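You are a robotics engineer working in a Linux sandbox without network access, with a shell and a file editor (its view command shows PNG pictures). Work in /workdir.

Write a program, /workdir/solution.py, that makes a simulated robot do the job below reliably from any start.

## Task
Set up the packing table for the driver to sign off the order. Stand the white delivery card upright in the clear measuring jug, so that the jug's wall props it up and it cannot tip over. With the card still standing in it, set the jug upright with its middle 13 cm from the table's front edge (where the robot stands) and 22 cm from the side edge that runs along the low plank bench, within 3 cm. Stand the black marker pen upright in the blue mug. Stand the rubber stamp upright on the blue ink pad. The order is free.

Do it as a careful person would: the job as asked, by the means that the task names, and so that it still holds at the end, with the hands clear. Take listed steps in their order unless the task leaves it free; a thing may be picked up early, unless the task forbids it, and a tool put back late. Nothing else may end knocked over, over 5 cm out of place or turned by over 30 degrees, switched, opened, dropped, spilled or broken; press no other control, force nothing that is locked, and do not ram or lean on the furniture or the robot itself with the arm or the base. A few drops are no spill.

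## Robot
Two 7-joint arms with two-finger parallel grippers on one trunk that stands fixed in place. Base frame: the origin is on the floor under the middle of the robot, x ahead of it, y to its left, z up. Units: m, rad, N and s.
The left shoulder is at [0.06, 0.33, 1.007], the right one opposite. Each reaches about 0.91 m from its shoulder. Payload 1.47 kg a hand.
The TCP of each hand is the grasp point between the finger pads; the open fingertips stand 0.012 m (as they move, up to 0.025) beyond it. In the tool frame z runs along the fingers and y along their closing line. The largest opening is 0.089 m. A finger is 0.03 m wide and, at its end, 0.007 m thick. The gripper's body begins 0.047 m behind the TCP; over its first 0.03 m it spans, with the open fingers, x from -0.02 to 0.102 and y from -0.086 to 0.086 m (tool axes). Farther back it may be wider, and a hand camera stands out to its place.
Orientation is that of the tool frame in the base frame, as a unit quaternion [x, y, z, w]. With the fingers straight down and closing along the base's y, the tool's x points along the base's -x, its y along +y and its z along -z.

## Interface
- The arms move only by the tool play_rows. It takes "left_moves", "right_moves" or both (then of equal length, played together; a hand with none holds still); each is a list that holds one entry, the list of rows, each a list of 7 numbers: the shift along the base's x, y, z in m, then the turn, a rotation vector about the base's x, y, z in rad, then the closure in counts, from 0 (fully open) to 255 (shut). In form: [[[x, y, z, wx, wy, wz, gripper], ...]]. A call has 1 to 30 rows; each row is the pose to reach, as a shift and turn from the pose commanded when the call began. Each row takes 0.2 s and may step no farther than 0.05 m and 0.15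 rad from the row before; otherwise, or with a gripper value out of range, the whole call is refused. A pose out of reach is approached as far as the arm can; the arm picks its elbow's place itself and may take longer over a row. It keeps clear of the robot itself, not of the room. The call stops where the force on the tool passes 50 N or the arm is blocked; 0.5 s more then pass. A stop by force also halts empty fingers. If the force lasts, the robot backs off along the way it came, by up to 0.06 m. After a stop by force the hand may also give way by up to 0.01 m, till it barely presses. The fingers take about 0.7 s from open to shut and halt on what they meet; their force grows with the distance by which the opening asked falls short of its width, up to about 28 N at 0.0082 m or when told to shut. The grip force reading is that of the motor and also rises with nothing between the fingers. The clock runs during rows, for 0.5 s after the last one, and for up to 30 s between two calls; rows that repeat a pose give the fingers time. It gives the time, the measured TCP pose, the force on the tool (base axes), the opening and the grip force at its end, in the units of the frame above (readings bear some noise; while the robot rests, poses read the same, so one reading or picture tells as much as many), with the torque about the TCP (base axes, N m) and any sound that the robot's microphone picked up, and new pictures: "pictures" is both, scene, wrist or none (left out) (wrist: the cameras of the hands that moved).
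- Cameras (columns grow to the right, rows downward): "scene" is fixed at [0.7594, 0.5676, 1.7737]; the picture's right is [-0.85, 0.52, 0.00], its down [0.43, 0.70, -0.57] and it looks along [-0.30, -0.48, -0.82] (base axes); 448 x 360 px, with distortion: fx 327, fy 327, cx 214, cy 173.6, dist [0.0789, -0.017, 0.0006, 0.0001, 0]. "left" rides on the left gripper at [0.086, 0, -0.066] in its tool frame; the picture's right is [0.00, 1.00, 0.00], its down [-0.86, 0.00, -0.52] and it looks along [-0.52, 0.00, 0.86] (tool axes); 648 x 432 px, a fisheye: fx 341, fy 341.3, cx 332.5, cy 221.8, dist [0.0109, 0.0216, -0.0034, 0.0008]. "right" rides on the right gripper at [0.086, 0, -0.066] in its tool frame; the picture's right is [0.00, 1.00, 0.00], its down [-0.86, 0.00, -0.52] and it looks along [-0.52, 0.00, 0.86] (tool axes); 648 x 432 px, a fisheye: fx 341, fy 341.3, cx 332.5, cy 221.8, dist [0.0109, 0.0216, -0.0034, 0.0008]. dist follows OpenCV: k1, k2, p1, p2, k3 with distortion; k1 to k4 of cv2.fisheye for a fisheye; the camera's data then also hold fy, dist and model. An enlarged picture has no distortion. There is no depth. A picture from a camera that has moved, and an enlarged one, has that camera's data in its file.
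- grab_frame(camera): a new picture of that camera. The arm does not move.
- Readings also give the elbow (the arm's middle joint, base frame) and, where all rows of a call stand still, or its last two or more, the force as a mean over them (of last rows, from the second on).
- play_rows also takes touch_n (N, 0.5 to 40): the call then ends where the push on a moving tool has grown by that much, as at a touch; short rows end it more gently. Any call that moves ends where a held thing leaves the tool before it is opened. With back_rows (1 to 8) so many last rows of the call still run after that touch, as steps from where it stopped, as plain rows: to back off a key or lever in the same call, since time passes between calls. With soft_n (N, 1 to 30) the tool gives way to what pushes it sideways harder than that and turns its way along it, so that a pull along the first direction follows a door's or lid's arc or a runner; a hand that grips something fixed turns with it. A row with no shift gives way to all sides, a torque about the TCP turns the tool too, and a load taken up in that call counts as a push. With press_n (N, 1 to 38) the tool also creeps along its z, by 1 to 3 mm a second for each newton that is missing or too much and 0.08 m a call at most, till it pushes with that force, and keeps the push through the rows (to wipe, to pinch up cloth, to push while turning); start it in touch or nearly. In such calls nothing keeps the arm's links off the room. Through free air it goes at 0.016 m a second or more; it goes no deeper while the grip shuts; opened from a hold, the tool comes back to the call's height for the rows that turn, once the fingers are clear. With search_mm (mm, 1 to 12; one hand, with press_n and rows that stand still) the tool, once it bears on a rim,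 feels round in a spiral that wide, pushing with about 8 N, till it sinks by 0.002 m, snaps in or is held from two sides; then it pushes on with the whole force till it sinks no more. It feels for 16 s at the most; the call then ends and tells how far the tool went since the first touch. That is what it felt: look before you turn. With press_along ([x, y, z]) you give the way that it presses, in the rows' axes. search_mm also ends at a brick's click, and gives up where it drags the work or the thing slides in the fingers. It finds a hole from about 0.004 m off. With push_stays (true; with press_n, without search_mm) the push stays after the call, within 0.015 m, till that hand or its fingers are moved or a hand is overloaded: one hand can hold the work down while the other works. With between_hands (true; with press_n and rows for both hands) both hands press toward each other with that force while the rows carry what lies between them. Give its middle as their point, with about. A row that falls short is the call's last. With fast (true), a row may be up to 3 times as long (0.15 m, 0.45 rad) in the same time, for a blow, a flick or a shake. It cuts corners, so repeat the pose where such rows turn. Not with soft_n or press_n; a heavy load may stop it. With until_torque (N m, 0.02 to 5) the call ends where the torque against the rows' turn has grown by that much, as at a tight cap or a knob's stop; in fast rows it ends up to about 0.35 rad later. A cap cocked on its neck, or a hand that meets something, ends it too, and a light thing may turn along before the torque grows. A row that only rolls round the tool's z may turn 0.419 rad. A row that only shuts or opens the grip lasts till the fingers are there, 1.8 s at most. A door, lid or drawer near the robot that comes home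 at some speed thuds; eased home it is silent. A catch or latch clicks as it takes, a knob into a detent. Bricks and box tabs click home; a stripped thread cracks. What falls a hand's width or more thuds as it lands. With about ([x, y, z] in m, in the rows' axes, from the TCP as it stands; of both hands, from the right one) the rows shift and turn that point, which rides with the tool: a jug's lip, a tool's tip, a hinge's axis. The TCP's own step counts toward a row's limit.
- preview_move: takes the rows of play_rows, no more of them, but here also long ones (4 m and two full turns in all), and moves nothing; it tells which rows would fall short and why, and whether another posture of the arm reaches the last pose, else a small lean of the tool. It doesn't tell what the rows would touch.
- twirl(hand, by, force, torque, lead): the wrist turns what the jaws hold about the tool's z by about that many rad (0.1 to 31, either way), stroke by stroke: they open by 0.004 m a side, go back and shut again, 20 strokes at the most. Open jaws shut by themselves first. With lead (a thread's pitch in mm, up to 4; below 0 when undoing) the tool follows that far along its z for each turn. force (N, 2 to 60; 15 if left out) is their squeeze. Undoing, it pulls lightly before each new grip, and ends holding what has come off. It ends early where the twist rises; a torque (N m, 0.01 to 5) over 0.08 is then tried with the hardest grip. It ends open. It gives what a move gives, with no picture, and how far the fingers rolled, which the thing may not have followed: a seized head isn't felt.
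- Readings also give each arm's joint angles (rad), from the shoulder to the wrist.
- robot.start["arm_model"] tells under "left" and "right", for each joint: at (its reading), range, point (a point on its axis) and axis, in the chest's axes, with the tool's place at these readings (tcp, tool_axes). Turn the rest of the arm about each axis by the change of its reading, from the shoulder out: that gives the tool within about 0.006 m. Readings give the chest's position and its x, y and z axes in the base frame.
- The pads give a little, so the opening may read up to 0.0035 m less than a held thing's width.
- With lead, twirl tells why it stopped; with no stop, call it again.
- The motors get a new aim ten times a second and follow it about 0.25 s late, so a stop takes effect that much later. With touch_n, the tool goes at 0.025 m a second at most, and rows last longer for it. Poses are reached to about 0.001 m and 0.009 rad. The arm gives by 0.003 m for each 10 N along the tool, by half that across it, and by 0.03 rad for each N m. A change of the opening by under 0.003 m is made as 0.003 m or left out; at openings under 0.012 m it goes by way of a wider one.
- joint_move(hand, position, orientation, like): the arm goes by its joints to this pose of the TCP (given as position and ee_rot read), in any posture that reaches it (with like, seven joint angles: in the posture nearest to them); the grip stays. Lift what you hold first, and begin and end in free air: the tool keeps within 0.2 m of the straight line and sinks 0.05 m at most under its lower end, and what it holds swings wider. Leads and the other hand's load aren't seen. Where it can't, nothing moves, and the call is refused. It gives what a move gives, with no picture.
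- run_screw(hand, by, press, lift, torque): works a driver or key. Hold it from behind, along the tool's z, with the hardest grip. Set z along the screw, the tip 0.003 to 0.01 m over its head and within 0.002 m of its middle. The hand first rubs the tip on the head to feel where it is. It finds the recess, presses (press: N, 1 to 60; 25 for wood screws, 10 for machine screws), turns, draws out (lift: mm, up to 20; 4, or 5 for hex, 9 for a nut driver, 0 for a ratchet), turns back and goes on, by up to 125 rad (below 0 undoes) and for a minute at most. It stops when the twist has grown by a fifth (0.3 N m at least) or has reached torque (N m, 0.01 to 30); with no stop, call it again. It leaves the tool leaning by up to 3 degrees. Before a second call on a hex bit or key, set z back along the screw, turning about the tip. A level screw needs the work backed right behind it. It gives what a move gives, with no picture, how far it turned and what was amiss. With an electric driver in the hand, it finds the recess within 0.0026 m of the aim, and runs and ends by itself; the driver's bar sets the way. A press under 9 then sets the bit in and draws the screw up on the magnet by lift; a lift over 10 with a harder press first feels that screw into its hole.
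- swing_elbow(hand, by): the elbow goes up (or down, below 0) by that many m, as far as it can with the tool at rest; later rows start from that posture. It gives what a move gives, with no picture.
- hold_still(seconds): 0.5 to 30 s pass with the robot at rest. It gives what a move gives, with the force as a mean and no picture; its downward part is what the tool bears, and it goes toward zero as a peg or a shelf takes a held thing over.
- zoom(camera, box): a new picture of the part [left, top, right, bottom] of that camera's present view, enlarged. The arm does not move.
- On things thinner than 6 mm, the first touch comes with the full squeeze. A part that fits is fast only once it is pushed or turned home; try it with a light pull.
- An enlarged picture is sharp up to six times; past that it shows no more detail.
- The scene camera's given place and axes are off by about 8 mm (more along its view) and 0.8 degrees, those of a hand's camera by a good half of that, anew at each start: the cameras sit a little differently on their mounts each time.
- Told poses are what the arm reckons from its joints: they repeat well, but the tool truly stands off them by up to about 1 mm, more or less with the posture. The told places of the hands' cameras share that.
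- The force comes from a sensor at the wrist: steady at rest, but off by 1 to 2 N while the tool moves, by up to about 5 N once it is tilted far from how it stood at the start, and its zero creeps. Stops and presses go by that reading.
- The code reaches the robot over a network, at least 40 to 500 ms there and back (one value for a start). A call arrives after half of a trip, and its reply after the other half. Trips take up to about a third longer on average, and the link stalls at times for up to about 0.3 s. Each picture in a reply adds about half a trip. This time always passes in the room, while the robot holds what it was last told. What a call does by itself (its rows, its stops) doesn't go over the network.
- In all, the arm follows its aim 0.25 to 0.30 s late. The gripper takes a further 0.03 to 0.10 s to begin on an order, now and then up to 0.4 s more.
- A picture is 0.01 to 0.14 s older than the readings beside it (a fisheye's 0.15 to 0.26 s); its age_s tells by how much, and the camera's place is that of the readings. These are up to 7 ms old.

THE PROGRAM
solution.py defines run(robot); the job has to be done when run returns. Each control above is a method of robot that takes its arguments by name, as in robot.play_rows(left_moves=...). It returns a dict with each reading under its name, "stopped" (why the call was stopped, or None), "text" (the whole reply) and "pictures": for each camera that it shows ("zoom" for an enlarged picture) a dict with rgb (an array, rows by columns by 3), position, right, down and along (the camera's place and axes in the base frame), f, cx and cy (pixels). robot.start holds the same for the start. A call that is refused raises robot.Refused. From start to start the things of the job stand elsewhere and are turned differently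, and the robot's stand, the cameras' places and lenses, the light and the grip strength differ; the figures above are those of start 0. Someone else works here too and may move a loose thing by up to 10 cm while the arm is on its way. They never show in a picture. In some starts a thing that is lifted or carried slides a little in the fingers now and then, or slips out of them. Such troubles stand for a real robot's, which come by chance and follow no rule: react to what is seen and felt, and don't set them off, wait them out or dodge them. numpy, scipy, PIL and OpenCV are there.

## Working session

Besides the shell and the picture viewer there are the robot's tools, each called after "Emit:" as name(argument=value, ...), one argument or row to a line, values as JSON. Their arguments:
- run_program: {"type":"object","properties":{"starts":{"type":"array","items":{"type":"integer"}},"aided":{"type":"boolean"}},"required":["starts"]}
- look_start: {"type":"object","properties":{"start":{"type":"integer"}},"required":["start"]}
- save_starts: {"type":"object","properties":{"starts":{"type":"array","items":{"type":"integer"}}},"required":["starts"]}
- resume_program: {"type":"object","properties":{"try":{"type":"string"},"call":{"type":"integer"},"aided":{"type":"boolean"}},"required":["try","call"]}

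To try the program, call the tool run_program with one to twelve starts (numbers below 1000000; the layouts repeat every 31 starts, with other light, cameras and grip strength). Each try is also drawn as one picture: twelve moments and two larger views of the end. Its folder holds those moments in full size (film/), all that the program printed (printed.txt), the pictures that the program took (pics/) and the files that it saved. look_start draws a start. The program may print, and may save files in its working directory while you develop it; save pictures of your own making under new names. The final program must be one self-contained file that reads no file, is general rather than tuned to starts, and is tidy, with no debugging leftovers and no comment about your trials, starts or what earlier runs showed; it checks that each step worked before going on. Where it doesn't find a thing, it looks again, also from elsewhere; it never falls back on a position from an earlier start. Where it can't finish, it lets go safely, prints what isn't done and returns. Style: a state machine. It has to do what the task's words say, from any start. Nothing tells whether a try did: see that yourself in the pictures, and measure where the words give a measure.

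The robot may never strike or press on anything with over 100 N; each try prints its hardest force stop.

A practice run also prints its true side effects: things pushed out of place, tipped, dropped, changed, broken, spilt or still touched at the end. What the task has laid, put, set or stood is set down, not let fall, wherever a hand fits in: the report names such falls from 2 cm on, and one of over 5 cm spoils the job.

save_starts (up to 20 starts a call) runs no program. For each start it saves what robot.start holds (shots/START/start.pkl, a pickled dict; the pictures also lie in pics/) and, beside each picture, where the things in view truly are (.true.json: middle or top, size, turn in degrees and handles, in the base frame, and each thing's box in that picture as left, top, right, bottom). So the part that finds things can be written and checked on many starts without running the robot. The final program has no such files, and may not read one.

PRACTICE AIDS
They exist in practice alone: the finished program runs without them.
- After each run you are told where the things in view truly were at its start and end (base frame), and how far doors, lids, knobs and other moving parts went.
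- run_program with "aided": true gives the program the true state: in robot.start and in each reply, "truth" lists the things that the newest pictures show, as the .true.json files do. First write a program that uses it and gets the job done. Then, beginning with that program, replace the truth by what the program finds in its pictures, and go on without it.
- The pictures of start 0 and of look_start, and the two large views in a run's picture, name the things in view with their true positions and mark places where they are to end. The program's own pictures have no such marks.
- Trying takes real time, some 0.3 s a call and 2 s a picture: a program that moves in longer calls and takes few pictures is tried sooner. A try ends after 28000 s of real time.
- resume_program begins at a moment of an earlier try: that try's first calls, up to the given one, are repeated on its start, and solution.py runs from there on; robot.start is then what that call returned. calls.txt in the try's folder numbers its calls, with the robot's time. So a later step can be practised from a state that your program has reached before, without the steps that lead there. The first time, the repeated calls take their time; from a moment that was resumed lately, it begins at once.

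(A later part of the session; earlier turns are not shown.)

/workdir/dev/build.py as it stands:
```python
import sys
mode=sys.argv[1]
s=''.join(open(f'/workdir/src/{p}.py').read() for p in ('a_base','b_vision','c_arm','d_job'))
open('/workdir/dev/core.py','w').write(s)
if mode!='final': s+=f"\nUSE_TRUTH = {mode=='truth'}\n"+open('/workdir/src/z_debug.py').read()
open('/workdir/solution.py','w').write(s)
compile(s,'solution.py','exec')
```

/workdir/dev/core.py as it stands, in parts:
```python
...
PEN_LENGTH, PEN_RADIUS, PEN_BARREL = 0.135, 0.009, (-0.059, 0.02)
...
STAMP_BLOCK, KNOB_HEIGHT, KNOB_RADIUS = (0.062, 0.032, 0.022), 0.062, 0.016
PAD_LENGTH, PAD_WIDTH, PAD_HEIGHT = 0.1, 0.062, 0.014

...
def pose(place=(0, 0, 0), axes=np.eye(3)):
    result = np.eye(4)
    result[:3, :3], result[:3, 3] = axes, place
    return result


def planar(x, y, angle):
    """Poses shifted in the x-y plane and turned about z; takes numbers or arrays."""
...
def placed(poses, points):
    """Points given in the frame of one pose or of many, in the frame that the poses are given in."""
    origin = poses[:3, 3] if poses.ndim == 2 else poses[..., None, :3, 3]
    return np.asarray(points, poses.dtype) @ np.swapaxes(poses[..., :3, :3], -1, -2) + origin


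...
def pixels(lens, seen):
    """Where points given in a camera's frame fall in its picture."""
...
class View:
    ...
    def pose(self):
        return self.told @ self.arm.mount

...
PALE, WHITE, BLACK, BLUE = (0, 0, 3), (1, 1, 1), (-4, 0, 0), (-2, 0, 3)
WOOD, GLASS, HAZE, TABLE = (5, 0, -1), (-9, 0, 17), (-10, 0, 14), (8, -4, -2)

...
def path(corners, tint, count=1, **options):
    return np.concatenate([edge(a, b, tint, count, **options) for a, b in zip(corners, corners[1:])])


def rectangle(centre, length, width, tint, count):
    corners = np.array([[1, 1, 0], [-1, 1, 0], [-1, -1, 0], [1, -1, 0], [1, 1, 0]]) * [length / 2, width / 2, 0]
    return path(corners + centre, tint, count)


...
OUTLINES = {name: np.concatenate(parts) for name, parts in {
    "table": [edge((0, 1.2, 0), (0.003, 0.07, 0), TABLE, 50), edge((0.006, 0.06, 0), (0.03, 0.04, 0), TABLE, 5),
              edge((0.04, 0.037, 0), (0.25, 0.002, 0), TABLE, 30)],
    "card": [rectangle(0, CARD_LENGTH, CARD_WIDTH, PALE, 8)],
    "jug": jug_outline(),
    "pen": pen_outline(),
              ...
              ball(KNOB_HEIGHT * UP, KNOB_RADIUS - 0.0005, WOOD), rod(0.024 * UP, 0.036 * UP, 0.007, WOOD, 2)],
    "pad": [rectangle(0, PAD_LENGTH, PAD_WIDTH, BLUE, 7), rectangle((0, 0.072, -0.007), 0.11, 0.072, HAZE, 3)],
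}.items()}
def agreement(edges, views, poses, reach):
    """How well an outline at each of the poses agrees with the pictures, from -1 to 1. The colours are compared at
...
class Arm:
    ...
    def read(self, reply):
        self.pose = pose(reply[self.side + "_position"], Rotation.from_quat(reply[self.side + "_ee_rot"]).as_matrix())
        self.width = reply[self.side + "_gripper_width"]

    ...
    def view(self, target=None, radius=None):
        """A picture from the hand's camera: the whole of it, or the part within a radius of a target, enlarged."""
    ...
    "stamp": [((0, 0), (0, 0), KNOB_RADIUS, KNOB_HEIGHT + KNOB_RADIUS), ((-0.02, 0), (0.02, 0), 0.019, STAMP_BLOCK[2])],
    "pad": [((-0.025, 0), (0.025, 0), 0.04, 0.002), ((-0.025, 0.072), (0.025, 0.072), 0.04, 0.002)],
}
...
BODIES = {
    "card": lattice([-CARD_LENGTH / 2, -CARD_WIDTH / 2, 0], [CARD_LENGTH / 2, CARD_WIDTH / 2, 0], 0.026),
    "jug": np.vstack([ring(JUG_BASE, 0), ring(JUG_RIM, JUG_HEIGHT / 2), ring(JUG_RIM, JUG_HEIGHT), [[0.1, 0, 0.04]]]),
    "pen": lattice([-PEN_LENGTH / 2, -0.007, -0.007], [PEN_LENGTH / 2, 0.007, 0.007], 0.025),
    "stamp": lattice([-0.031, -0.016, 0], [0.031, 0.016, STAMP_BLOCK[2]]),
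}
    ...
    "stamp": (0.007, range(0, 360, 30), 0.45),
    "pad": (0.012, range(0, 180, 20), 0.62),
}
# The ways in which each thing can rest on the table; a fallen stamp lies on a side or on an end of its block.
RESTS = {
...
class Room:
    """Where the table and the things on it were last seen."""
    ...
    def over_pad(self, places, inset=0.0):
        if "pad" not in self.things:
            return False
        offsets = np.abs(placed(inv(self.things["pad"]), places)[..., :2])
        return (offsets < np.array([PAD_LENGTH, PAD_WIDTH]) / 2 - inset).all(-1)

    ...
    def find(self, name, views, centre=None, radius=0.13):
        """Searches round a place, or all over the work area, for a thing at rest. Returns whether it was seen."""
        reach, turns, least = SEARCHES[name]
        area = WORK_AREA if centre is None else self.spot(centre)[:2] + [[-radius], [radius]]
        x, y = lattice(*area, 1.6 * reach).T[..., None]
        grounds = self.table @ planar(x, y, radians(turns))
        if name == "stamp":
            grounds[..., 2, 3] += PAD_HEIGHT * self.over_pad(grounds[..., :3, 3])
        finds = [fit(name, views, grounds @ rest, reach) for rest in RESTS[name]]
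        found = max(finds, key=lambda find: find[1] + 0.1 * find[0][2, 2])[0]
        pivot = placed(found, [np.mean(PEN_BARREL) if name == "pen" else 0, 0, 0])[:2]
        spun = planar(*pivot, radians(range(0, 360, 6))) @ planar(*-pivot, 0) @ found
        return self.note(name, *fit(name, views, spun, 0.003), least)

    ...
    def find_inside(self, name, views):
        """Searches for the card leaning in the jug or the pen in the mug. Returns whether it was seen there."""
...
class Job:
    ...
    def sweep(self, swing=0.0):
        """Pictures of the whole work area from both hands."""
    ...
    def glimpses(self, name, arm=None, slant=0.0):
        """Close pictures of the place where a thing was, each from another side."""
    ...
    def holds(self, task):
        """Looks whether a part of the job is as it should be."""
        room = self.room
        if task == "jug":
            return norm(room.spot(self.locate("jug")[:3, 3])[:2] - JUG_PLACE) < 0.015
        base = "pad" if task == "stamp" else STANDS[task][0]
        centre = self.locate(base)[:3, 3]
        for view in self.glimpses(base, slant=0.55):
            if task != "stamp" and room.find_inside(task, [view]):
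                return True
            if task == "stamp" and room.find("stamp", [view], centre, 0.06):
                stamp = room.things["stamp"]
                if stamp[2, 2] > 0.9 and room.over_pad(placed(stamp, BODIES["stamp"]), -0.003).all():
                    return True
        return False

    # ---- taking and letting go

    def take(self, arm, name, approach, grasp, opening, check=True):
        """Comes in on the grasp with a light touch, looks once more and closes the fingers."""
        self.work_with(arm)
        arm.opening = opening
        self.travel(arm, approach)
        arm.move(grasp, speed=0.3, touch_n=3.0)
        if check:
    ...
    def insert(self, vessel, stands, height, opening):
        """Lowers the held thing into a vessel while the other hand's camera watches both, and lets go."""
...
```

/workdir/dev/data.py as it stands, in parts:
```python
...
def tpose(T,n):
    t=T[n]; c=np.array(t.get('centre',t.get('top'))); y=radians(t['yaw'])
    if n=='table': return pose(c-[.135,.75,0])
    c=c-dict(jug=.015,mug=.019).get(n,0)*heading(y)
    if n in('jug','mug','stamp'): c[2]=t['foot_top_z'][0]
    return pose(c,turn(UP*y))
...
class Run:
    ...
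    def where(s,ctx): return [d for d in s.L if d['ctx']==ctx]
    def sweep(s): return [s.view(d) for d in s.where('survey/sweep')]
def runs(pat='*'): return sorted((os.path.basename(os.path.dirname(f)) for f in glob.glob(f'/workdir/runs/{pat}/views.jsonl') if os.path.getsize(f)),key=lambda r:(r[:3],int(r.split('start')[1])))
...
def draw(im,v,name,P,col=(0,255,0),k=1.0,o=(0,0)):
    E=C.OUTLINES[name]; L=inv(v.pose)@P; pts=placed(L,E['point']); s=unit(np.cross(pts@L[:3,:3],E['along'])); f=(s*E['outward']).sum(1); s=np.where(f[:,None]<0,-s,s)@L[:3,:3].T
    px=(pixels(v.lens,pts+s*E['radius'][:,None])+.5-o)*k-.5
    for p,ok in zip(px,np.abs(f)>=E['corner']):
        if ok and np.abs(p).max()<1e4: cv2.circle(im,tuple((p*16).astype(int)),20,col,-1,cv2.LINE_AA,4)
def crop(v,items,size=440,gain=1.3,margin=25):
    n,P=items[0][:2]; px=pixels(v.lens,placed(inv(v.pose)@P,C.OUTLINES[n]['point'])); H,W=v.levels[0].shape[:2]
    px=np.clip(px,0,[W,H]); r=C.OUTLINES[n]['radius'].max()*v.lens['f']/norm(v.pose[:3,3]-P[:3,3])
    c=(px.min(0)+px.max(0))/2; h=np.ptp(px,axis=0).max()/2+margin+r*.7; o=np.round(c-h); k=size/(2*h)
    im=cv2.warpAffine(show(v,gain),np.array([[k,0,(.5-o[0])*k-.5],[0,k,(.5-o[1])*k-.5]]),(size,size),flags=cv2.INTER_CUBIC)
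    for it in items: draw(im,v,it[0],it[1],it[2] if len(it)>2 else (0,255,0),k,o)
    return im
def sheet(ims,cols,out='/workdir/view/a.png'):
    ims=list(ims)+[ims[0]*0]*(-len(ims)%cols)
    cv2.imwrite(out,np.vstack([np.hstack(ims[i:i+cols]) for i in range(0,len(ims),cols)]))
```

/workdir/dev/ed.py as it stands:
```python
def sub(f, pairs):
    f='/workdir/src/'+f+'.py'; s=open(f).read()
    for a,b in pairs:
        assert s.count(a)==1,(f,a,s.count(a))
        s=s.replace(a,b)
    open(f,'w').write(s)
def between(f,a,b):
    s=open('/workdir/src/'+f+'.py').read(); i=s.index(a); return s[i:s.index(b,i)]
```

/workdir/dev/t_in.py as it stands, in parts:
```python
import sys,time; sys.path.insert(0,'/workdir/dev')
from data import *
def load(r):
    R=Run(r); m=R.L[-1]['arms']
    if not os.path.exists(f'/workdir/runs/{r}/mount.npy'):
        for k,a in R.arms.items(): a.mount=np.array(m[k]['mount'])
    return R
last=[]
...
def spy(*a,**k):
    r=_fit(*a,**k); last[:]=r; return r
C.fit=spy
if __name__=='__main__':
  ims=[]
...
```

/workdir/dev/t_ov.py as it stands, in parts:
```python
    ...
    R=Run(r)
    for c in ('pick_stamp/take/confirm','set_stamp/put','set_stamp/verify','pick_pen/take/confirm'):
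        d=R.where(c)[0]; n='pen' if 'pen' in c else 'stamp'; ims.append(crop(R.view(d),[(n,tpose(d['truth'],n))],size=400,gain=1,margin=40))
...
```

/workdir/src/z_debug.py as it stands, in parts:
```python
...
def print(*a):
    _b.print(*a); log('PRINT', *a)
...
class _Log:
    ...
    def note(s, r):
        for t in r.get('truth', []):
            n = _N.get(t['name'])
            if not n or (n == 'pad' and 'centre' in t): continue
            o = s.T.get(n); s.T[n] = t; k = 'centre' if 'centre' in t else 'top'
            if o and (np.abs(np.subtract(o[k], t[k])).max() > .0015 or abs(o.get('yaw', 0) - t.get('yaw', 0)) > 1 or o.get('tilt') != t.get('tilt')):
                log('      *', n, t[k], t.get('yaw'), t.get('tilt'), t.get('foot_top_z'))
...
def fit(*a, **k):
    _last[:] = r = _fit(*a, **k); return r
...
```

Emit:
run_program(
  starts=[17,18,19,20],
  aided=true,
)

```text
start 17: the program ran to its end; ended at 276 s after 117 calls; force stops 0; side effects: none; picture: runs/019_start17/film.png
truly, at the start (base frame, m): delivery card middle [0.563, -0.214, 0.821], turned -177.0 degrees; measuring jug middle [0.601, -0.039, 0.892], turned -90.0 degrees; packing table front top [0.585, 0.1, 0.82], turned -90.0 degrees; marker pen middle [0.5, 0.05, 0.829], turned -90.0 degrees; mug middle [0.63, 0.145, 0.867], turned -94.0 degrees; rubber stamp middle [0.586, 0.377, 0.859], turned 150.0 degrees; ink pad top [0.584, 0.28, 0.834], turned -90.0 degrees
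truly, at the end (base frame, m): delivery card middle [0.563, -0.214, 0.821], turned -177.0 degrees; measuring jug middle [0.601, -0.039, 0.892], turned -90.0 degrees; packing table front top [0.585, 0.1, 0.82], turned -90.0 degrees; marker pen middle [0.5, 0.05, 0.829], turned -90.0 degrees; mug middle [0.63, 0.145, 0.867], turned -94.0 degrees; rubber stamp middle [0.584, 0.281, 0.873], turned 90.0 degrees; ink pad top [0.584, 0.28, 0.834], turned -90.0 degrees; ink pad middle [0.62, 0.28, 0.828], turned -90.0 degrees
truly, parts that move: green stapler cover turns from 4 (shut) to 125 (open) degrees: 4.5 at the start, 4.5 to 4.5 on the way, 4.5 at the end; green stapler magazine turns from 14 (shut) to 0 (open) degrees: 14 at the start, 14 to 14 on the way, 14 at the end; black stapler magazine turns from 14 (shut) to 0 (open) degrees: 14 at the start, 14 to 14 on the way, 14 at the end; staple drawer slides from 0 (shut) to 300 (open) mm: 0 at the start, 0 to 0 on the way, 0 at the end; black stapler cover turns from 4 (shut) to 125 (open) degrees: 4.5 at the start, 4.5 to 4.5 on the way, 4.5 at the end
SET_STAMP: the pad is no longer where it was
Not done: the delivery card standing in the jug
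Not done: the jug at its place
Not done: the marker pen standing in the mug

start 18: the program ran to its end; ended at 207 s after 85 calls; force stops 0; side effects: none; picture: runs/019_start18/film.png
truly, at the start (base frame, m): delivery card middle [0.563, -0.288, 0.821], turned 37.0 degrees; measuring jug middle [0.624, 0.011, 0.892], turned -90.0 degrees; packing table front top [0.635, 0.2, 0.82], turned -90.0 degrees; marker pen middle [0.587, 0.166, 0.829], turned 1.0 degrees; mug middle [0.688, 0.23, 0.867], turned 0.0 degrees; rubber stamp middle [0.565, 0.21, 0.859], turned -6.0 degrees; ink pad top [0.655, 0.401, 0.834], turned -25.0 degrees
truly, at the end (base frame, m): delivery card middle [0.563, -0.288, 0.821], turned 37.0 degrees; measuring jug middle [0.624, 0.011, 0.892], turned -90.0 degrees; marker pen middle [0.587, 0.166, 0.829], turned 1.0 degrees; mug middle [0.688, 0.23, 0.867], turned 0.0 degrees; rubber stamp middle [0.664, 0.394, 0.873], turned -23.0 degrees; ink pad top [0.655, 0.401, 0.834], turned -25.0 degrees
truly, parts that move: green stapler cover turns from 4 (shut) to 125 (open) degrees: 4.5 at the start, 4.5 to 4.5 on the way, 4.5 at the end; green stapler magazine turns from 14 (shut) to 0 (open) degrees: 14 at the start, 14 to 14 on the way, 14 at the end; black stapler magazine turns from 14 (shut) to 0 (open) degrees: 14 at the start, 14 to 14 on the way, 14 at the end; staple drawer slides from 0 (shut) to 300 (open) mm: 0 at the start, 0 to 0 on the way, 0 at the end; black stapler cover turns from 4 (shut) to 125 (open) degrees: 4.5 at the start, 4.5 to 4.5 on the way, 4.5 at the end
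Not done: the delivery card standing in the jug
Not done: the jug at its place
Not done: the marker pen standing in the mug

start 19: the program ran to its end; ended at 328 s after 111 calls; force stops 0; side effects: stamp tipped; stamp on the floor; stamp was dropped, not set down; picture: runs/019_start19/film.png
truly, at the start (base frame, m): delivery card middle [0.682, -0.344, 0.821], turned 79.0 degrees; measuring jug middle [0.73, -0.073, 0.892], turned -90.0 degrees; packing table front top [0.685, 0.1, 0.82], turned -90.0 degrees; marker pen middle [0.638, 0.058, 0.829], turned 85.0 degrees; mug middle [0.738, 0.13, 0.867], turned 0.0 degrees; rubber stamp middle [0.57, 0.091, 0.859], turned 72.0 degrees; ink pad top [0.72, 0.335, 0.834], turned 150.0 degrees
truly, at the end (base frame, m): delivery card middle [0.682, -0.344, 0.821], turned 79.0 degrees; measuring jug middle [0.73, -0.073, 0.892], turned -90.0 degrees; packing table front top [0.685, 0.1, 0.82], turned -90.0 degrees; marker pen middle [0.638, 0.058, 0.829], turned 85.0 degrees; mug middle [0.738, 0.13, 0.867], turned 0.0 degrees; rubber stamp middle [0.066, -0.621, 0.016], turned -141.0 degrees; ink pad top [0.72, 0.335, 0.834], turned 150.0 degrees
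truly, parts that move: green stapler cover turns from 4 (shut) to 125 (open) degrees: 4.5 at the start, 4.5 to 4.5 on the way, 4.5 at the end; green stapler magazine turns from 14 (shut) to 0 (open) degrees: 14 at the start, 14 to 14 on the way, 14 at the end; black stapler magazine turns from 14 (shut) to 0 (open) degrees: 14 at the start, 14 to 14 on the way, 14 at the end; staple drawer slides from 0 (shut) to 300 (open) mm: 0 at the start, 0 to 0 on the way, 0 at the end; black stapler cover turns from 4 (shut) to 125 (open) degrees: 4.5 at the start, 4.5 to 4.5 on the way, 4.5 at the end
PICK_STAMP: the stamp's knob is out of reach
PICK_STAMP: the stamp's knob is out of reach
PICK_STAMP: the stamp's knob is out of reach
PICK_STAMP: the stamp's knob is out of reach
PICK_STAMP: the stamp's knob is out of reach
PICK_STAMP: the stamp's knob is out of reach
Not done: the delivery card standing in the jug
Not done: the jug at its place
Not done: the stamp standing on the ink pad
Not done: the marker pen standing in the mug

start 20: the program ran to its end; ended at 208 s after 83 calls; force stops 0; side effects: none; picture: runs/019_start20/film.png
truly, at the start (base frame, m): delivery card middle [0.63, -0.309, 0.821], turned -100.0 degrees; measuring jug middle [0.651, -0.029, 0.892], turned -90.0 degrees; packing table front top [0.635, 0.15, 0.82], turned -90.0 degrees; marker pen middle [0.679, 0.137, 0.829], turned -9.0 degrees; mug middle [0.711, 0.286, 0.867], turned -89.0 degrees; rubber stamp middle [0.565, 0.327, 0.859], turned 43.0 degrees; ink pad top [0.568, 0.46, 0.834], turned -105.0 degrees
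truly, at the end (base frame, m): delivery card middle [0.63, -0.309, 0.821], turned -100.0 degrees; measuring jug middle [0.651, -0.029, 0.892], turned -90.0 degrees; packing table front top [0.635, 0.15, 0.82], turned -90.0 degrees; marker pen middle [0.679, 0.137, 0.829], turned -9.0 degrees; mug middle [0.711, 0.286, 0.867], turned -89.0 degrees; rubber stamp middle [0.567, 0.457, 0.873], turned 75.0 degrees; ink pad top [0.568, 0.46, 0.834], turned -105.0 degrees; ink pad middle [0.603, 0.451, 0.828], turned -105.0 degrees
truly, parts that move: green stapler cover turns from 4 (shut) to 125 (open) degrees: 4.5 at the start, 4.5 to 4.5 on the way, 4.5 at the end; green stapler magazine turns from 14 (shut) to 0 (open) degrees: 14 at the start, 14 to 14 on the way, 14 at the end; black stapler magazine turns from 14 (shut) to 0 (open) degrees: 14 at the start, 14 to 14 on the way, 14 at the end; staple drawer slides from 0 (shut) to 300 (open) mm: 0 at the start, 0 to 0 on the way, 0 at the end; black stapler cover turns from 4 (shut) to 125 (open) degrees: 4.5 at the start, 4.5 to 4.5 on the way, 4.5 at the end; label drawer slides from 0 (shut) to 300 (open) mm: 0 at the start, 0 to 0 on the way, 0 at the end
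Not done: the delivery card standing in the jug
Not done: the jug at its place
Not done: the marker pen standing in the mug
```

```bash
cd /workdir; for k in 17 18 19 20; do echo "== $k"; grep -E "find_inside|NEG" runs/019_start$k/log.txt | cut -c8-40 | tr '\n' ';'; echo; sed -n '/TIPPED/,$p' runs/019_start$k/log.txt | grep -E "see|PRINT|plan" | head -19 | cut -c4-90; done
```

```text
== 17
find_inside card False s 0.44 err;find_inside card False s 0.35 err;find_inside card False s 0.29 err;d False;find_inside pen False s 0.44 err ;find_inside pen False s 0.40 err ;find_inside pen False s 0.44 err ; False;
161.3 l [0.5311, 0.2853, 1.0196] w 0.0887 F [-0.3, -0.2, 0.1] pick_stamp/locate/seek/<g
PIC pick_stamp/locate/seek/<genexpr>
see find pad True s 0.64 err [74  2  0] yaw -180 up 1.00 0s
164.6 l [0.3301, 0.4293, 1.1469] w 0.0887 F [0.0, 0.0, 0.1] pick_stamp/locate/seek/swee
167.4 r [0.5457, -0.4871, 1.1059] w 0.0887 F [0.0, 0.0, 0.5] pick_stamp/locate/seek/swe
PIC pick_stamp/locate/seek/sweep
170.9 r [0.5268, -0.2822, 1.1054] w 0.0887 F [0.0, -0.2, 0.6] pick_stamp/locate/seek/sw
PIC pick_stamp/locate/seek/sweep
174.3 r [0.5537, -0.0717, 1.1056] w 0.0887 F [0.0, -0.3, 0.6] pick_stamp/locate/seek/sw
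PIC pick_stamp/locate/seek/sweep
178.5 r [0.3298, -0.43, 1.1471] w 0.0887 F [-0.2, -0.3, 0.6] pick_stamp/locate/seek/swe
182.3 l [0.5528, 0.0775, 1.1054] w 0.0887 F [-0.1, 0.0, -0.2] pick_stamp/locate/seek/sw
PIC pick_stamp/locate/seek/sweep
185.6 l [0.5279, 0.2614, 1.1057] w 0.0887 F [-0.1, -0.3, -0.3] pick_stamp/locate/seek/s
PIC pick_stamp/locate/seek/sweep
188.8 l [0.541, 0.4181, 1.1058] w 0.0887 F [-0.3, -0.3, 0.0] pick_stamp/locate/seek/swe
PIC pick_stamp/locate/seek/sweep
see find stamp True s 0.79 err [ 1 -3  0] yaw -0 up 1.00 6s
197.4 l [0.541, 0.3875, 1.0054] w 0.0887 F [-0.2, 0.1, -0.1] pick_stamp/locate/seek/<ge
== 18
find_inside card False s 0.50 err;find_inside card False s 0.30 err;find_inside card False s 0.25 err;d False;find_inside pen False s 0.52 err ;find_inside pen False s 0.42 err ;find_inside pen False s 0.43 err ; False;
128.0 l [0.6012, 0.3939, 1.02] w 0.0888 F [0.2, 0.1, 0.2] pick_stamp/locate/seek/<genex
PIC pick_stamp/locate/seek/<genexpr>
see find pad True s 0.98 err [-1 -1  0] yaw 0 up 1.00 0s
131.4 l [0.3301, 0.4295, 1.1468] w 0.0888 F [0.1, 0.2, 0.3] pick_stamp/locate/seek/swee
134.4 r [0.5855, -0.3963, 1.1054] w 0.0888 F [0.3, 0.1, -0.7] pick_stamp/locate/seek/sw
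PIC pick_stamp/locate/seek/sweep
137.9 r [0.5763, -0.1936, 1.1057] w 0.0888 F [0.2, -0.4, -0.6] pick_stamp/locate/seek/s
PIC pick_stamp/locate/seek/sweep
141.1 r [0.6058, 0.0228, 1.1051] w 0.0888 F [0.2, 0.0, -0.7] pick_stamp/locate/seek/swe
PIC pick_stamp/locate/seek/sweep
145.7 r [0.3296, -0.43, 1.147] w 0.0888 F [-0.2, 0.0, -0.4] pick_stamp/locate/seek/swee
149.3 l [0.5933, 0.1696, 1.1048] w 0.0888 F [-0.1, 0.2, 0.2] pick_stamp/locate/seek/swe
PIC pick_stamp/locate/seek/sweep
152.6 l [0.5776, 0.3481, 1.1057] w 0.0888 F [0.0, 0.1, 0.3] pick_stamp/locate/seek/swee
PIC pick_stamp/locate/seek/sweep
155.9 l [0.5977, 0.5104, 1.106] w 0.0888 F [-0.2, 0.1, 0.3] pick_stamp/locate/seek/swee
PIC pick_stamp/locate/seek/sweep
see find stamp True s 0.75 err [ 0 -1  0] yaw 2 up 1.00 7s
166.8 l [0.5143, 0.2493, 1.0052] w 0.0888 F [-0.1, 0.1, 0.4] pick_stamp/locate/seek/<ge
== 19
find_inside card False s 0.38 err;find_inside card False s 0.34 err;find_inside card False s 0.30 err;d False;find_inside pen False s 0.48 err ;find_inside pen False s 0.44 err ;find_inside pen False s 0.41 err ; False;
152.8 l [0.6663, 0.3341, 1.0202] w 0.0887 F [-0.3, 0.2, 0.0] pick_stamp/locate/seek/<ge
PIC pick_stamp/locate/seek/<genexpr>
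see find pad True s 0.97 err [-1 -2  0] yaw -0 up 1.00 0s
157.4 l [0.3296, 0.4291, 1.146] w 0.0887 F [0.1, 0.4, -0.1] pick_stamp/locate/seek/swee
161.1 r [0.6423, -0.4927, 1.1056] w 0.0887 F [0.3, -0.4, -1.3] pick_stamp/locate/seek/s
PIC pick_stamp/locate/seek/sweep
165.1 r [0.6261, -0.2859, 1.1061] w 0.0887 F [-0.6, 0.2, -1.2] pick_stamp/locate/seek/s
PIC pick_stamp/locate/seek/sweep
169.1 r [0.6483, -0.0747, 1.1054] w 0.0887 F [-0.9, 0.8, 0.0] pick_stamp/locate/seek/sw
PIC pick_stamp/locate/seek/sweep
174.3 r [0.3301, -0.4299, 1.1466] w 0.0887 F [-0.3, -0.1, -1.7] pick_stamp/locate/seek/
178.8 l [0.6481, 0.0719, 1.1062] w 0.0887 F [0.5, 0.2, 0.2] pick_stamp/locate/seek/swee
PIC pick_stamp/locate/seek/sweep
182.8 l [0.6267, 0.2551, 1.1055] w 0.0887 F [0.3, 0.2, -0.1] pick_stamp/locate/seek/swe
PIC pick_stamp/locate/seek/sweep
186.8 l [0.6382, 0.4146, 1.1049] w 0.0887 F [0.5, 0.2, -0.3] pick_stamp/locate/seek/swe
PIC pick_stamp/locate/seek/sweep
see find stamp True s 0.48 err [761 464 843] yaw 57 up 1.00 6s
197.4 l [0.3301, 0.4304, 1.1474] w 0.0887 F [0.6, 0.5, -0.1] pick_stamp/locate/seek/<ge
== 20
find_inside card False s 0.38 err;find_inside card False s 0.32 err;find_inside card False s 0.25 err;d False;find_inside pen True s 0.52 err [; True;
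124.2 l [0.5356, 0.4346, 1.0207] w 0.0883 F [-0.2, -1.0, 0.0] pick_stamp/locate/seek/<g
126.0 l [0.5162, 0.4461, 1.0195] w 0.0883 F [0.2, -0.1, 0.3] pick_stamp/locate/seek/<ge
PIC pick_stamp/locate/seek/<genexpr>
see find pad True s 0.99 err [ 0 -1  0] yaw -0 up 1.00 0s
129.2 l [0.3304, 0.4301, 1.1469] w 0.0883 F [0.1, -0.3, 0.4] pick_stamp/locate/seek/swe
132.2 r [0.591, -0.4442, 1.1057] w 0.0887 F [-0.1, 0.3, 0.4] pick_stamp/locate/seek/swe
PIC pick_stamp/locate/seek/sweep
135.8 r [0.5769, -0.2406, 1.1053] w 0.0887 F [0.3, -0.1, -1.1] pick_stamp/locate/seek/s
PIC pick_stamp/locate/seek/sweep
139.2 r [0.6025, -0.0276, 1.1053] w 0.0887 F [0.2, 0.0, -1.4] pick_stamp/locate/seek/sw
PIC pick_stamp/locate/seek/sweep
143.8 r [0.3306, -0.4303, 1.1473] w 0.0887 F [0.3, 0.2, 0.0] pick_stamp/locate/seek/swe
147.6 l [0.5978, 0.1205, 1.1051] w 0.0883 F [-0.1, -0.9, 0.7] pick_stamp/locate/seek/sw
PIC pick_stamp/locate/seek/sweep
151.0 l [0.5765, 0.3015, 1.1059] w 0.0883 F [0.3, -0.5, 0.4] pick_stamp/locate/seek/swe
PIC pick_stamp/locate/seek/sweep
154.4 l [0.5931, 0.4609, 1.1051] w 0.0883 F [0.4, -0.7, 0.4] pick_stamp/locate/seek/swe
PIC pick_stamp/locate/seek/sweep
see find stamp True s 0.71 err [ 0 -1  0] yaw -3 up 1.00 7s
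```

```bash
cd /workdir && for k in 17 18 19 20; do echo "== $k"; sed -n '/TIPPED/,$p' runs/019_start$k/log.txt | grep -E "^   see|^PRINT|^   plan" | head -18 | sed 's/^ *see //; s/ [0-9]*s$//; s/find_//' | tr '\n' ';'; echo; done; export OMP_NUM_THREADS=1; cat > /tmp/v.py <<'E'
import sys; sys.path.insert(0,'/workdir/dev')
from t_in import *
ims=[]
R=load('019_start17'); room=Room(); room.table=R.table
L=[d for d in R.L if d['ctx'].startswith('pick_stamp/locate') and 'sweep' not in d['ctx']]
d=L[0]; v=R.view(d); T=tpose(d['truth'],'pad'); room.find('pad',[v],T[:3,3]); print(last[1],C.fit('pad',[v],[T],.003)[1]); ims.append(crop(v,[('pad',last[0])],400,margin=100))
R=load('019_start19'); room.table=R.table
L=[d for d in R.L if d['ctx'].startswith('pick_stamp/locate') and 'sweep' not in d['ctx']]
d=L[1]; v=R.view(d); room.find('stamp',[v],np.array(d['things']['stamp'])[:3,3]); print(last[1]); ims.append(crop(v,[('stamp',last[0])],400,margin=100))
R=load('019_start20'); room.table=R.table
d=[d for d in R.L if 'holds' in d['ctx'] and 'locate' not in d['ctx']][3]; v=R.view(d); room.things['mug']=tpose(d['truth'],'mug'); room.find_inside('pen',[v]); print(last[1]); ims.append(crop(v,[('mug',room.things['mug']),('pen',last[0],(0,0,255))],400,margin=100))
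sheet(ims,3)
E
python3 /tmp/v.py
```

```text
== 17
find pad True s 0.64 err [74  2  0] yaw -180 up 1.00;find stamp True s 0.79 err [ 1 -3  0] yaw -0 up 1.00;find stamp True s 0.63 err [ 0 -2  0] yaw -2 up 1.00;   plan pick_stamp 1 of 72 slack 0.94 gap 0.028 cost 0.08;near stamp True s 0.38 err [-1  0  0] yaw 1 up 1.00;near pad False s 0.46 err [70 -1  0] yaw 180 up 1.00;PRINT SET_STAMP: the pad is no longer where it was;find pad True s 0.94 err [ 0 -1  0] yaw 0 up 1.00;find stamp True s 0.62 err [-1 -2  0] yaw 0 up 1.00;   plan pick_stamp 1 of 72 slack 0.79 gap 0.028 cost 0.08;near stamp True s 0.45 err [ 1 -2  0] yaw 1 up 1.00;near pad True s 0.87 err [0 0 0] yaw -0 up 1.00;load stamp True s 0.58 err [ 0 -2 -1] yaw 0 up 1.00;find pad True s 0.99 err [-2  0  0] yaw -0 up 1.00;find stamp True s 0.64 err [0 1 0] yaw -2 up 1.00;find pad True s 0.99 err [-1 -1  0] yaw -0 up 1.00;find stamp True s 0.64 err [0 0 0] yaw -3 up 1.00;PRINT Not done: the delivery card standing in the jug;
== 18
find pad True s 0.98 err [-1 -1  0] yaw 0 up 1.00;find stamp True s 0.75 err [ 0 -1  0] yaw 2 up 1.00;find stamp True s 0.61 err [-1 -1  0] yaw -2 up 1.00;   plan pick_stamp 0 of 72 slack 0.92 gap 0.018 cost 0.04;near stamp True s 0.47 err [-5 -1  0] yaw -0 up 1.00;near pad True s 0.83 err [-2  1  0] yaw 1 up 1.00;load stamp True s 0.53 err [-6  4 -3] yaw -3 up 0.97;find pad True s 0.98 err [-1 -1  0] yaw 0 up 1.00;find stamp True s 0.62 err [-3  0  0] yaw 0 up 1.00;find pad True s 0.99 err [-1 -1  0] yaw 0 up 1.00;find stamp True s 0.60 err [-3  0  0] yaw 2 up 1.00;PRINT Not done: the delivery card standing in the jug;PRINT Not done: the jug at its place;PRINT Not done: the marker pen standing in the mug;
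== 19
find pad True s 0.97 err [-1 -2  0] yaw -0 up 1.00;find stamp True s 0.48 err [761 464 843] yaw 57 up 1.00;find stamp True s 0.73 err [766 467 843] yaw 57 up 1.00;   plan pick_stamp NONE; max slack -1.00, best gap with slack -1.000;PRINT PICK_STAMP: the stamp's knob is out of reach;find pad True s 0.98 err [-1 -2  0] yaw -0 up 1.00;find stamp True s 0.74 err [763 467 843] yaw 58 up 1.00;   plan pick_stamp NONE; max slack -1.00, best gap with slack -1.000;PRINT PICK_STAMP: the stamp's knob is out of reach;find pad True s 0.98 err [-1 -2  0] yaw -0 up 1.00;find stamp True s 0.71 err [763 467 843] yaw 58 up 1.00;   plan pick_stamp NONE; max slack -1.00, best gap with slack -1.000;PRINT PICK_STAMP: the stamp's knob is out of reach;find pad True s 0.98 err [-1 -2  0] yaw -0 up 1.00;find stamp True s 0.72 err [765 468 843] yaw 58 up 1.00;   plan pick_stamp NONE; max slack -1.00, best gap with slack -1.000;PRINT PICK_STAMP: the stamp's knob is out of reach;find pad True s 0.98 err [-1 -2  0] yaw -0 up 1.00;
== 20
find pad True s 0.99 err [ 0 -1  0] yaw -0 up 1.00;find stamp True s 0.71 err [ 0 -1  0] yaw -3 up 1.00;find stamp True s 0.64 err [ 0 -2  0] yaw 0 up 1.00;   plan pick_stamp 1 of 72 slack 0.89 gap 0.028 cost 0.06;near stamp True s 0.60 err [ 0 -1  0] yaw -0 up 1.00;near pad True s 0.86 err [2 0 0] yaw -1 up 1.00;load stamp True s 0.56 err [1 2 3] yaw -0 up 1.00;find pad True s 0.99 err [-1 -1  0] yaw -0 up 1.00;find stamp True s 0.68 err [ 0 -1  0] yaw -1 up 1.00;find pad True s 0.99 err [-1 -1  0] yaw -0 up 1.00;find stamp True s 0.67 err [ 0 -1  0] yaw -0 up 1.00;PRINT Not done: the delivery card standing in the jug;PRINT Not done: the jug at its place;PRINT Not done: the marker pen standing in the mug;
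0.6379642009735107 0.9929677963256835
0.7288729190826416
0.5131927558353969
```

View /workdir/view/a.png

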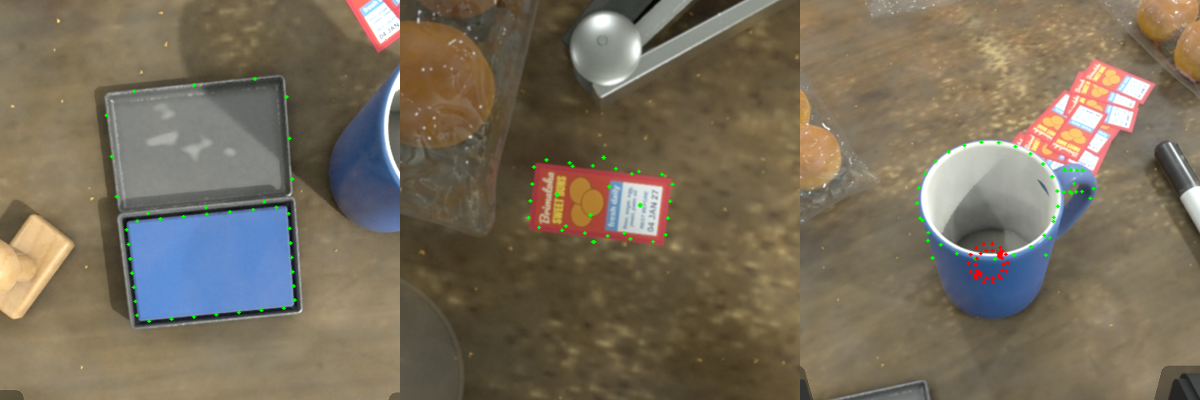

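```bash
cd /workdir && export OMP_NUM_THREADS=1 && python3 - <<'E'
import sys; sys.path.insert(0,'dev')
from ed import *
sub('b_vision',[("WOOD, GLASS, HAZE, TABLE = (5, 0, -1)","WOOD, GLASS, HAZE, TABLE = (0, 6, -1)")])
sub('d_job',[
(between('d_job',"        pivot = placed(found","        return self.note(name, *fit(name, views, spun"),
"""        spun = np.concatenate([planar(x, y, radians(range(0, 360, 6))) @ planar(-x, -y, 0) @ found
                               for x, y, _ in placed(found, PIVOTS.get(name, [(0, 0, 0)]))])
"""),
("""# The ways in which each thing can rest""","""# Points about which a find is turned, to tell the pen's cap from its tail and the ink from the lid.
PIVOTS = {"pen": [(0, 0, 0), (np.mean(PEN_BARREL), 0, 0)], "pad": [(0, 0, 0), (0, PAD_LID / 2, 0)]}
# The ways in which each thing can rest"""),
('"pad": (0.012, range(0, 180, 20), 0.62)','"pad": (0.012, range(0, 360, 20), 0.62)'),
("((-0.025, 0.072), (0.025, 0.072), 0.04, 0.002)","((-0.025, PAD_LID), (0.025, PAD_LID), 0.04, 0.002)"),
(between('d_job',"        for view in self.glimpses(base, slant=0.55):","    # ---- taking and letting go"),
"""        views = list(self.glimpses(base, slant=0.5))
        if task != "stamp":
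            return room.find_inside(task, views)
        if not room.find("stamp", views, centre, 0.06):
            return False
        stamp = room.things["stamp"]
        return stamp[2, 2] > 0.9 and room.over_pad(placed(stamp, BODIES["stamp"]), -0.003).all()

"""),
])
sub('a_base',[("PAD_LENGTH, PAD_WIDTH, PAD_HEIGHT = 0.1, 0.062, 0.014","PAD_LENGTH, PAD_WIDTH, PAD_HEIGHT, PAD_LID = 0.1, 0.062, 0.014, 0.072")])
sub('b_vision',[("rectangle((0, 0.072, -0.007), 0.11, 0.072, HAZE, 3)","rectangle((0, PAD_LID, -0.007), 0.11, PAD_LID, HAZE, 3)")])
E
python3 dev/build.py debug; cat > dev/t_fp.py <<'E'
"""true score vs best score elsewhere, in the survey sweep"""
import sys; sys.path.insert(0,'/workdir/dev')
from t_in import *
import t_in
for r in sys.argv[2:]:
    R=load(r); room=Room(); room.table=R.table; V=R.sweep(); T0=R.L[0]['truth']; o=r[4:]
    for n in sys.argv[1].split(','):
        T=tpose(T0,n); C.fit=spy; room.things={}; room.find(n,V); a=last[1]; e=norm((last[0]-T)[:2,3])
        def away(name,views,g,reach,*x):
            g=np.asarray(g)
            if g.ndim==4: g=g[norm(g[:,0,:2,3]-T[:2,3],axis=1)>.11]
            return spy(name,views,g,reach,*x)
        C.fit=away; room.find(n,V); o+=' | %s %.2f e%.0f fp %.2f'%(n,a,1e3*e,last[1])
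    print(o,flush=True)
E
(python3 dev/t_fp.py stamp,pen,pad,mug,jug,card 009_start7 009_start8 009_start10 009_start11 009_start12 010_start3 > /tmp/a & python3 dev/t_fp.py stamp,pen,pad,mug,jug,card 010_start9 012_start13 012_start14 019_start17 019_start18 019_start19 019_start20 > /tmp/b; wait); cat /tmp/a /tmp/b
```

```text
start7 | stamp 0.72 e3 fp 0.48 | pen 0.76 e3 fp 0.46 | pad 0.89 e3 fp 0.40 | mug 0.64 e1 fp 0.24 | jug 0.74 e1 fp 0.28 | card 1.00 e1 fp 0.49
start8 | stamp 0.73 e3 fp 0.39 | pen 0.72 e2 fp 0.37 | pad 0.88 e2 fp 0.33 | mug 0.68 e1 fp 0.21 | jug 0.75 e1 fp 0.27 | card 1.00 e1 fp 0.50
start10 | stamp 0.75 e2 fp 0.47 | pen 0.82 e2 fp 0.50 | pad 0.88 e3 fp 0.46 | mug 0.69 e0 fp 0.40 | jug 0.75 e1 fp 0.33 | card 1.00 e1 fp 0.44
start11 | stamp 0.57 e5 fp 0.42 | pen 0.90 e1 fp 0.40 | pad 0.96 e3 fp 0.48 | mug 0.73 e3 fp 0.23 | jug 0.78 e1 fp 0.31 | card 1.00 e0 fp 0.45
start12 | stamp 0.67 e2 fp 0.52 | pen 0.74 e3 fp 0.47 | pad 0.86 e2 fp 0.33 | mug 0.69 e1 fp 0.22 | jug 0.74 e1 fp 0.27 | card 1.00 e1 fp 0.47
start3 | stamp 0.76 e4 fp 0.41 | pen 0.72 e2 fp 0.50 | pad 0.86 e2 fp 0.46 | mug 0.72 e3 fp 0.28 | jug 0.79 e2 fp 0.35 | card 1.00 e1 fp 0.54
start9 | stamp 0.81 e2 fp 0.42 | pen 0.80 e1 fp 0.41 | pad 0.90 e1 fp 0.46 | mug 0.66 e1 fp 0.20 | jug 0.70 e1 fp 0.33 | card 0.99 e1 fp 0.48
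start13 | stamp 0.73 e4 fp 0.47 | pen 0.69 e1 fp 0.38 | pad 0.77 e1 fp 0.31 | mug 0.79 e3 fp 0.24 | jug 0.79 e1 fp 0.32 | card 1.00 e1 fp 0.50
start14 | stamp 0.68 e3 fp 0.52 | pen 0.87 e0 fp 0.41 | pad 0.88 e2 fp 0.39 | mug 0.70 e1 fp 0.31 | jug 0.80 e1 fp 0.29 | card 0.92 e2 fp 0.54
start17 | stamp 0.00 e887 fp 0.00 | pen 0.00 e552 fp 0.00 | pad 0.00 e791 fp 0.00 | mug 0.00 e688 fp 0.00 | jug 0.00 e499 fp 0.00 | card 0.00 e308 fp 0.00
start18 | stamp 0.00 e613 fp 0.00 | pen 0.00 e573 fp 0.00 | pad 0.00 e816 fp 0.00 | mug 0.00 e652 fp 0.00 | jug 0.00 e444 fp 0.00 | card 0.00 e129 fp 0.00
start19 | stamp 0.00 e591 fp 0.00 | pen 0.00 e565 fp 0.00 | pad 0.00 e852 fp 0.00 | mug 0.00 e652 fp 0.00 | jug 0.00 e477 fp 0.00 | card 0.00 e204 fp 0.00
start20 | stamp 0.00 e780 fp 0.00 | pen 0.00 e614 fp 0.00 | pad 0.00 e913 fp 0.00 | mug 0.00 e784 fp 0.00 | jug 0.00 e461 fp 0.00 | card 0.00 e192 fp 0.00
```

```bash
cd /workdir && export OMP_NUM_THREADS=1 && sed -i "s/return \[s.view(d) for d in s.where('survey\/sweep')\]/return [s.view(d) for d in s.L[:6]]/" dev/data.py && cat > /tmp/v.py <<'E'
import sys; sys.path.insert(0,'/workdir/dev')
from t_in import *
def per(v,n,P,size=380,margin=25):
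    E=C.OUTLINES[n]; im=crop(v,[(n,P,(0,0,0))],size,1.0,margin)
    px=pixels(v.lens,placed(inv(v.pose)@P,E['point'])); H,W=v.levels[0].shape[:2]; px=np.clip(px,0,[W,H]); r=E['radius'].max()*v.lens['f']/norm(v.pose[:3,3]-P[:3,3])
    c=(px.min(0)+px.max(0))/2; h=np.ptp(px,axis=0).max()/2+margin+r*.7; o=np.round(c-h); k=size/(2*h)
    for i in range(len(E)):
        s=agreement(E[i:i+1],[v],P[None],.0012)[0]; C.OUTLINES['x']=E[i:i+1]; draw(im,v,'x',P,(0,255,0) if s>.6 else (0,255,255) if s>.1 else (0,0,255),k,o)
    return im
ims=[]
if __name__=='__main__':
  R=load('019_start19'); room=Room(); room.table=R.table
  d=[d for d in R.L if d['ctx'].startswith('pick_stamp/locate') and 'sweep' not in d['ctx']][1]; v=R.view(d); room.find('stamp',[v],np.array(d['things']['stamp'])[:3,3]); print('label',last[1])
  R=load('019_start18')
  for ctx,i in (('survey/pick_stamp/locate',1),('pick_stamp/take/confirm',0),('set_stamp/put',0),('check/holds',0)):
    d=[d for d in R.L if (d['ctx'].startswith(ctx) if i else d['ctx']==ctx)][i]; v=R.view(d); T=tpose(d['truth'],'stamp'); P,s=C.fit('stamp',[v],[T],.002); print(ctx,s,(P-T)[:3,3],d['truth']['stamp'].get('tilt')); ims.append(per(v,'stamp',P))
  R=load('009_start11'); T=tpose(R.L[0]['truth'],'stamp')
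  for v in R.sweep()[3:5]: ims.append(per(v,'stamp',T))
  sheet(ims,3)
E
cp /tmp/v.py dev/t_per.py; python3 dev/t_per.py
```

```text
label 0.5132790149097711
survey/pick_stamp/locate 0.6824540138244629 [-0.0025 -0.0015  0.    ] 0Traceback (most recent call last):
  File "/workdir/dev/t_per.py", line 16, in <module>
    d=[d for d in R.L if (d['ctx'].startswith(ctx) if i else d['ctx']==ctx)][i]; v=R.view(d); T=tpose(d['truth'],'stamp'); P,s=C.fit('stamp',[v],[T],.002); print(ctx,s,(P-T)[:3,3],d['truth']['stamp'].get('tilt')); ims.append(per(v,'stamp',P))
      ~~~~~~~~~~~~~~~~~~~~~~~~~~~~~~~~~~~~~~~~~~~~~~~~~~~~~~~~~~~~~~~~~~~~~~^^^
IndexError: list index out of range
```

View /workdir/view/a.png

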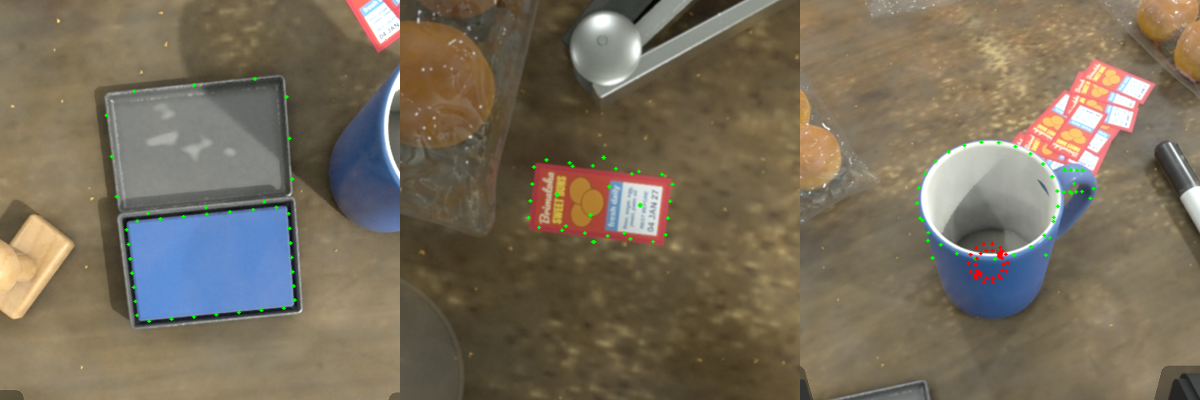

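```bash
cd /workdir && export OMP_NUM_THREADS=1 && python3 - <<'E'
s=open('dev/t_per.py').read()
s=s.replace("(('survey/pick_stamp/locate',1),('pick_stamp/take/confirm',0),('set_stamp/put',0),('check/holds',0))","(('survey/pick_stamp/locate',1),('pick_stamp/take',0),('set_stamp/put',0),('check/holds',1))").replace("(d['ctx'].startswith(ctx) if i else d['ctx']==ctx)","d['ctx'].startswith(ctx)")
open('dev/t_per.py','w').write(s)
E
python3 dev/t_per.py
```

```text
label 0.5132790149097711
survey/pick_stamp/locate 0.6824540138244629 [-0.0025 -0.0015  0.    ] 0
pick_stamp/take 0.4667401747270064 [-0.0036 -0.0015  0.    ] 0
set_stamp/put 0.5503645302380666 [-0.0045  0.0008  0.    ] 1
check/holds 0.5211159099232067 [-0.0021 -0.0001  0.    ] 0
```

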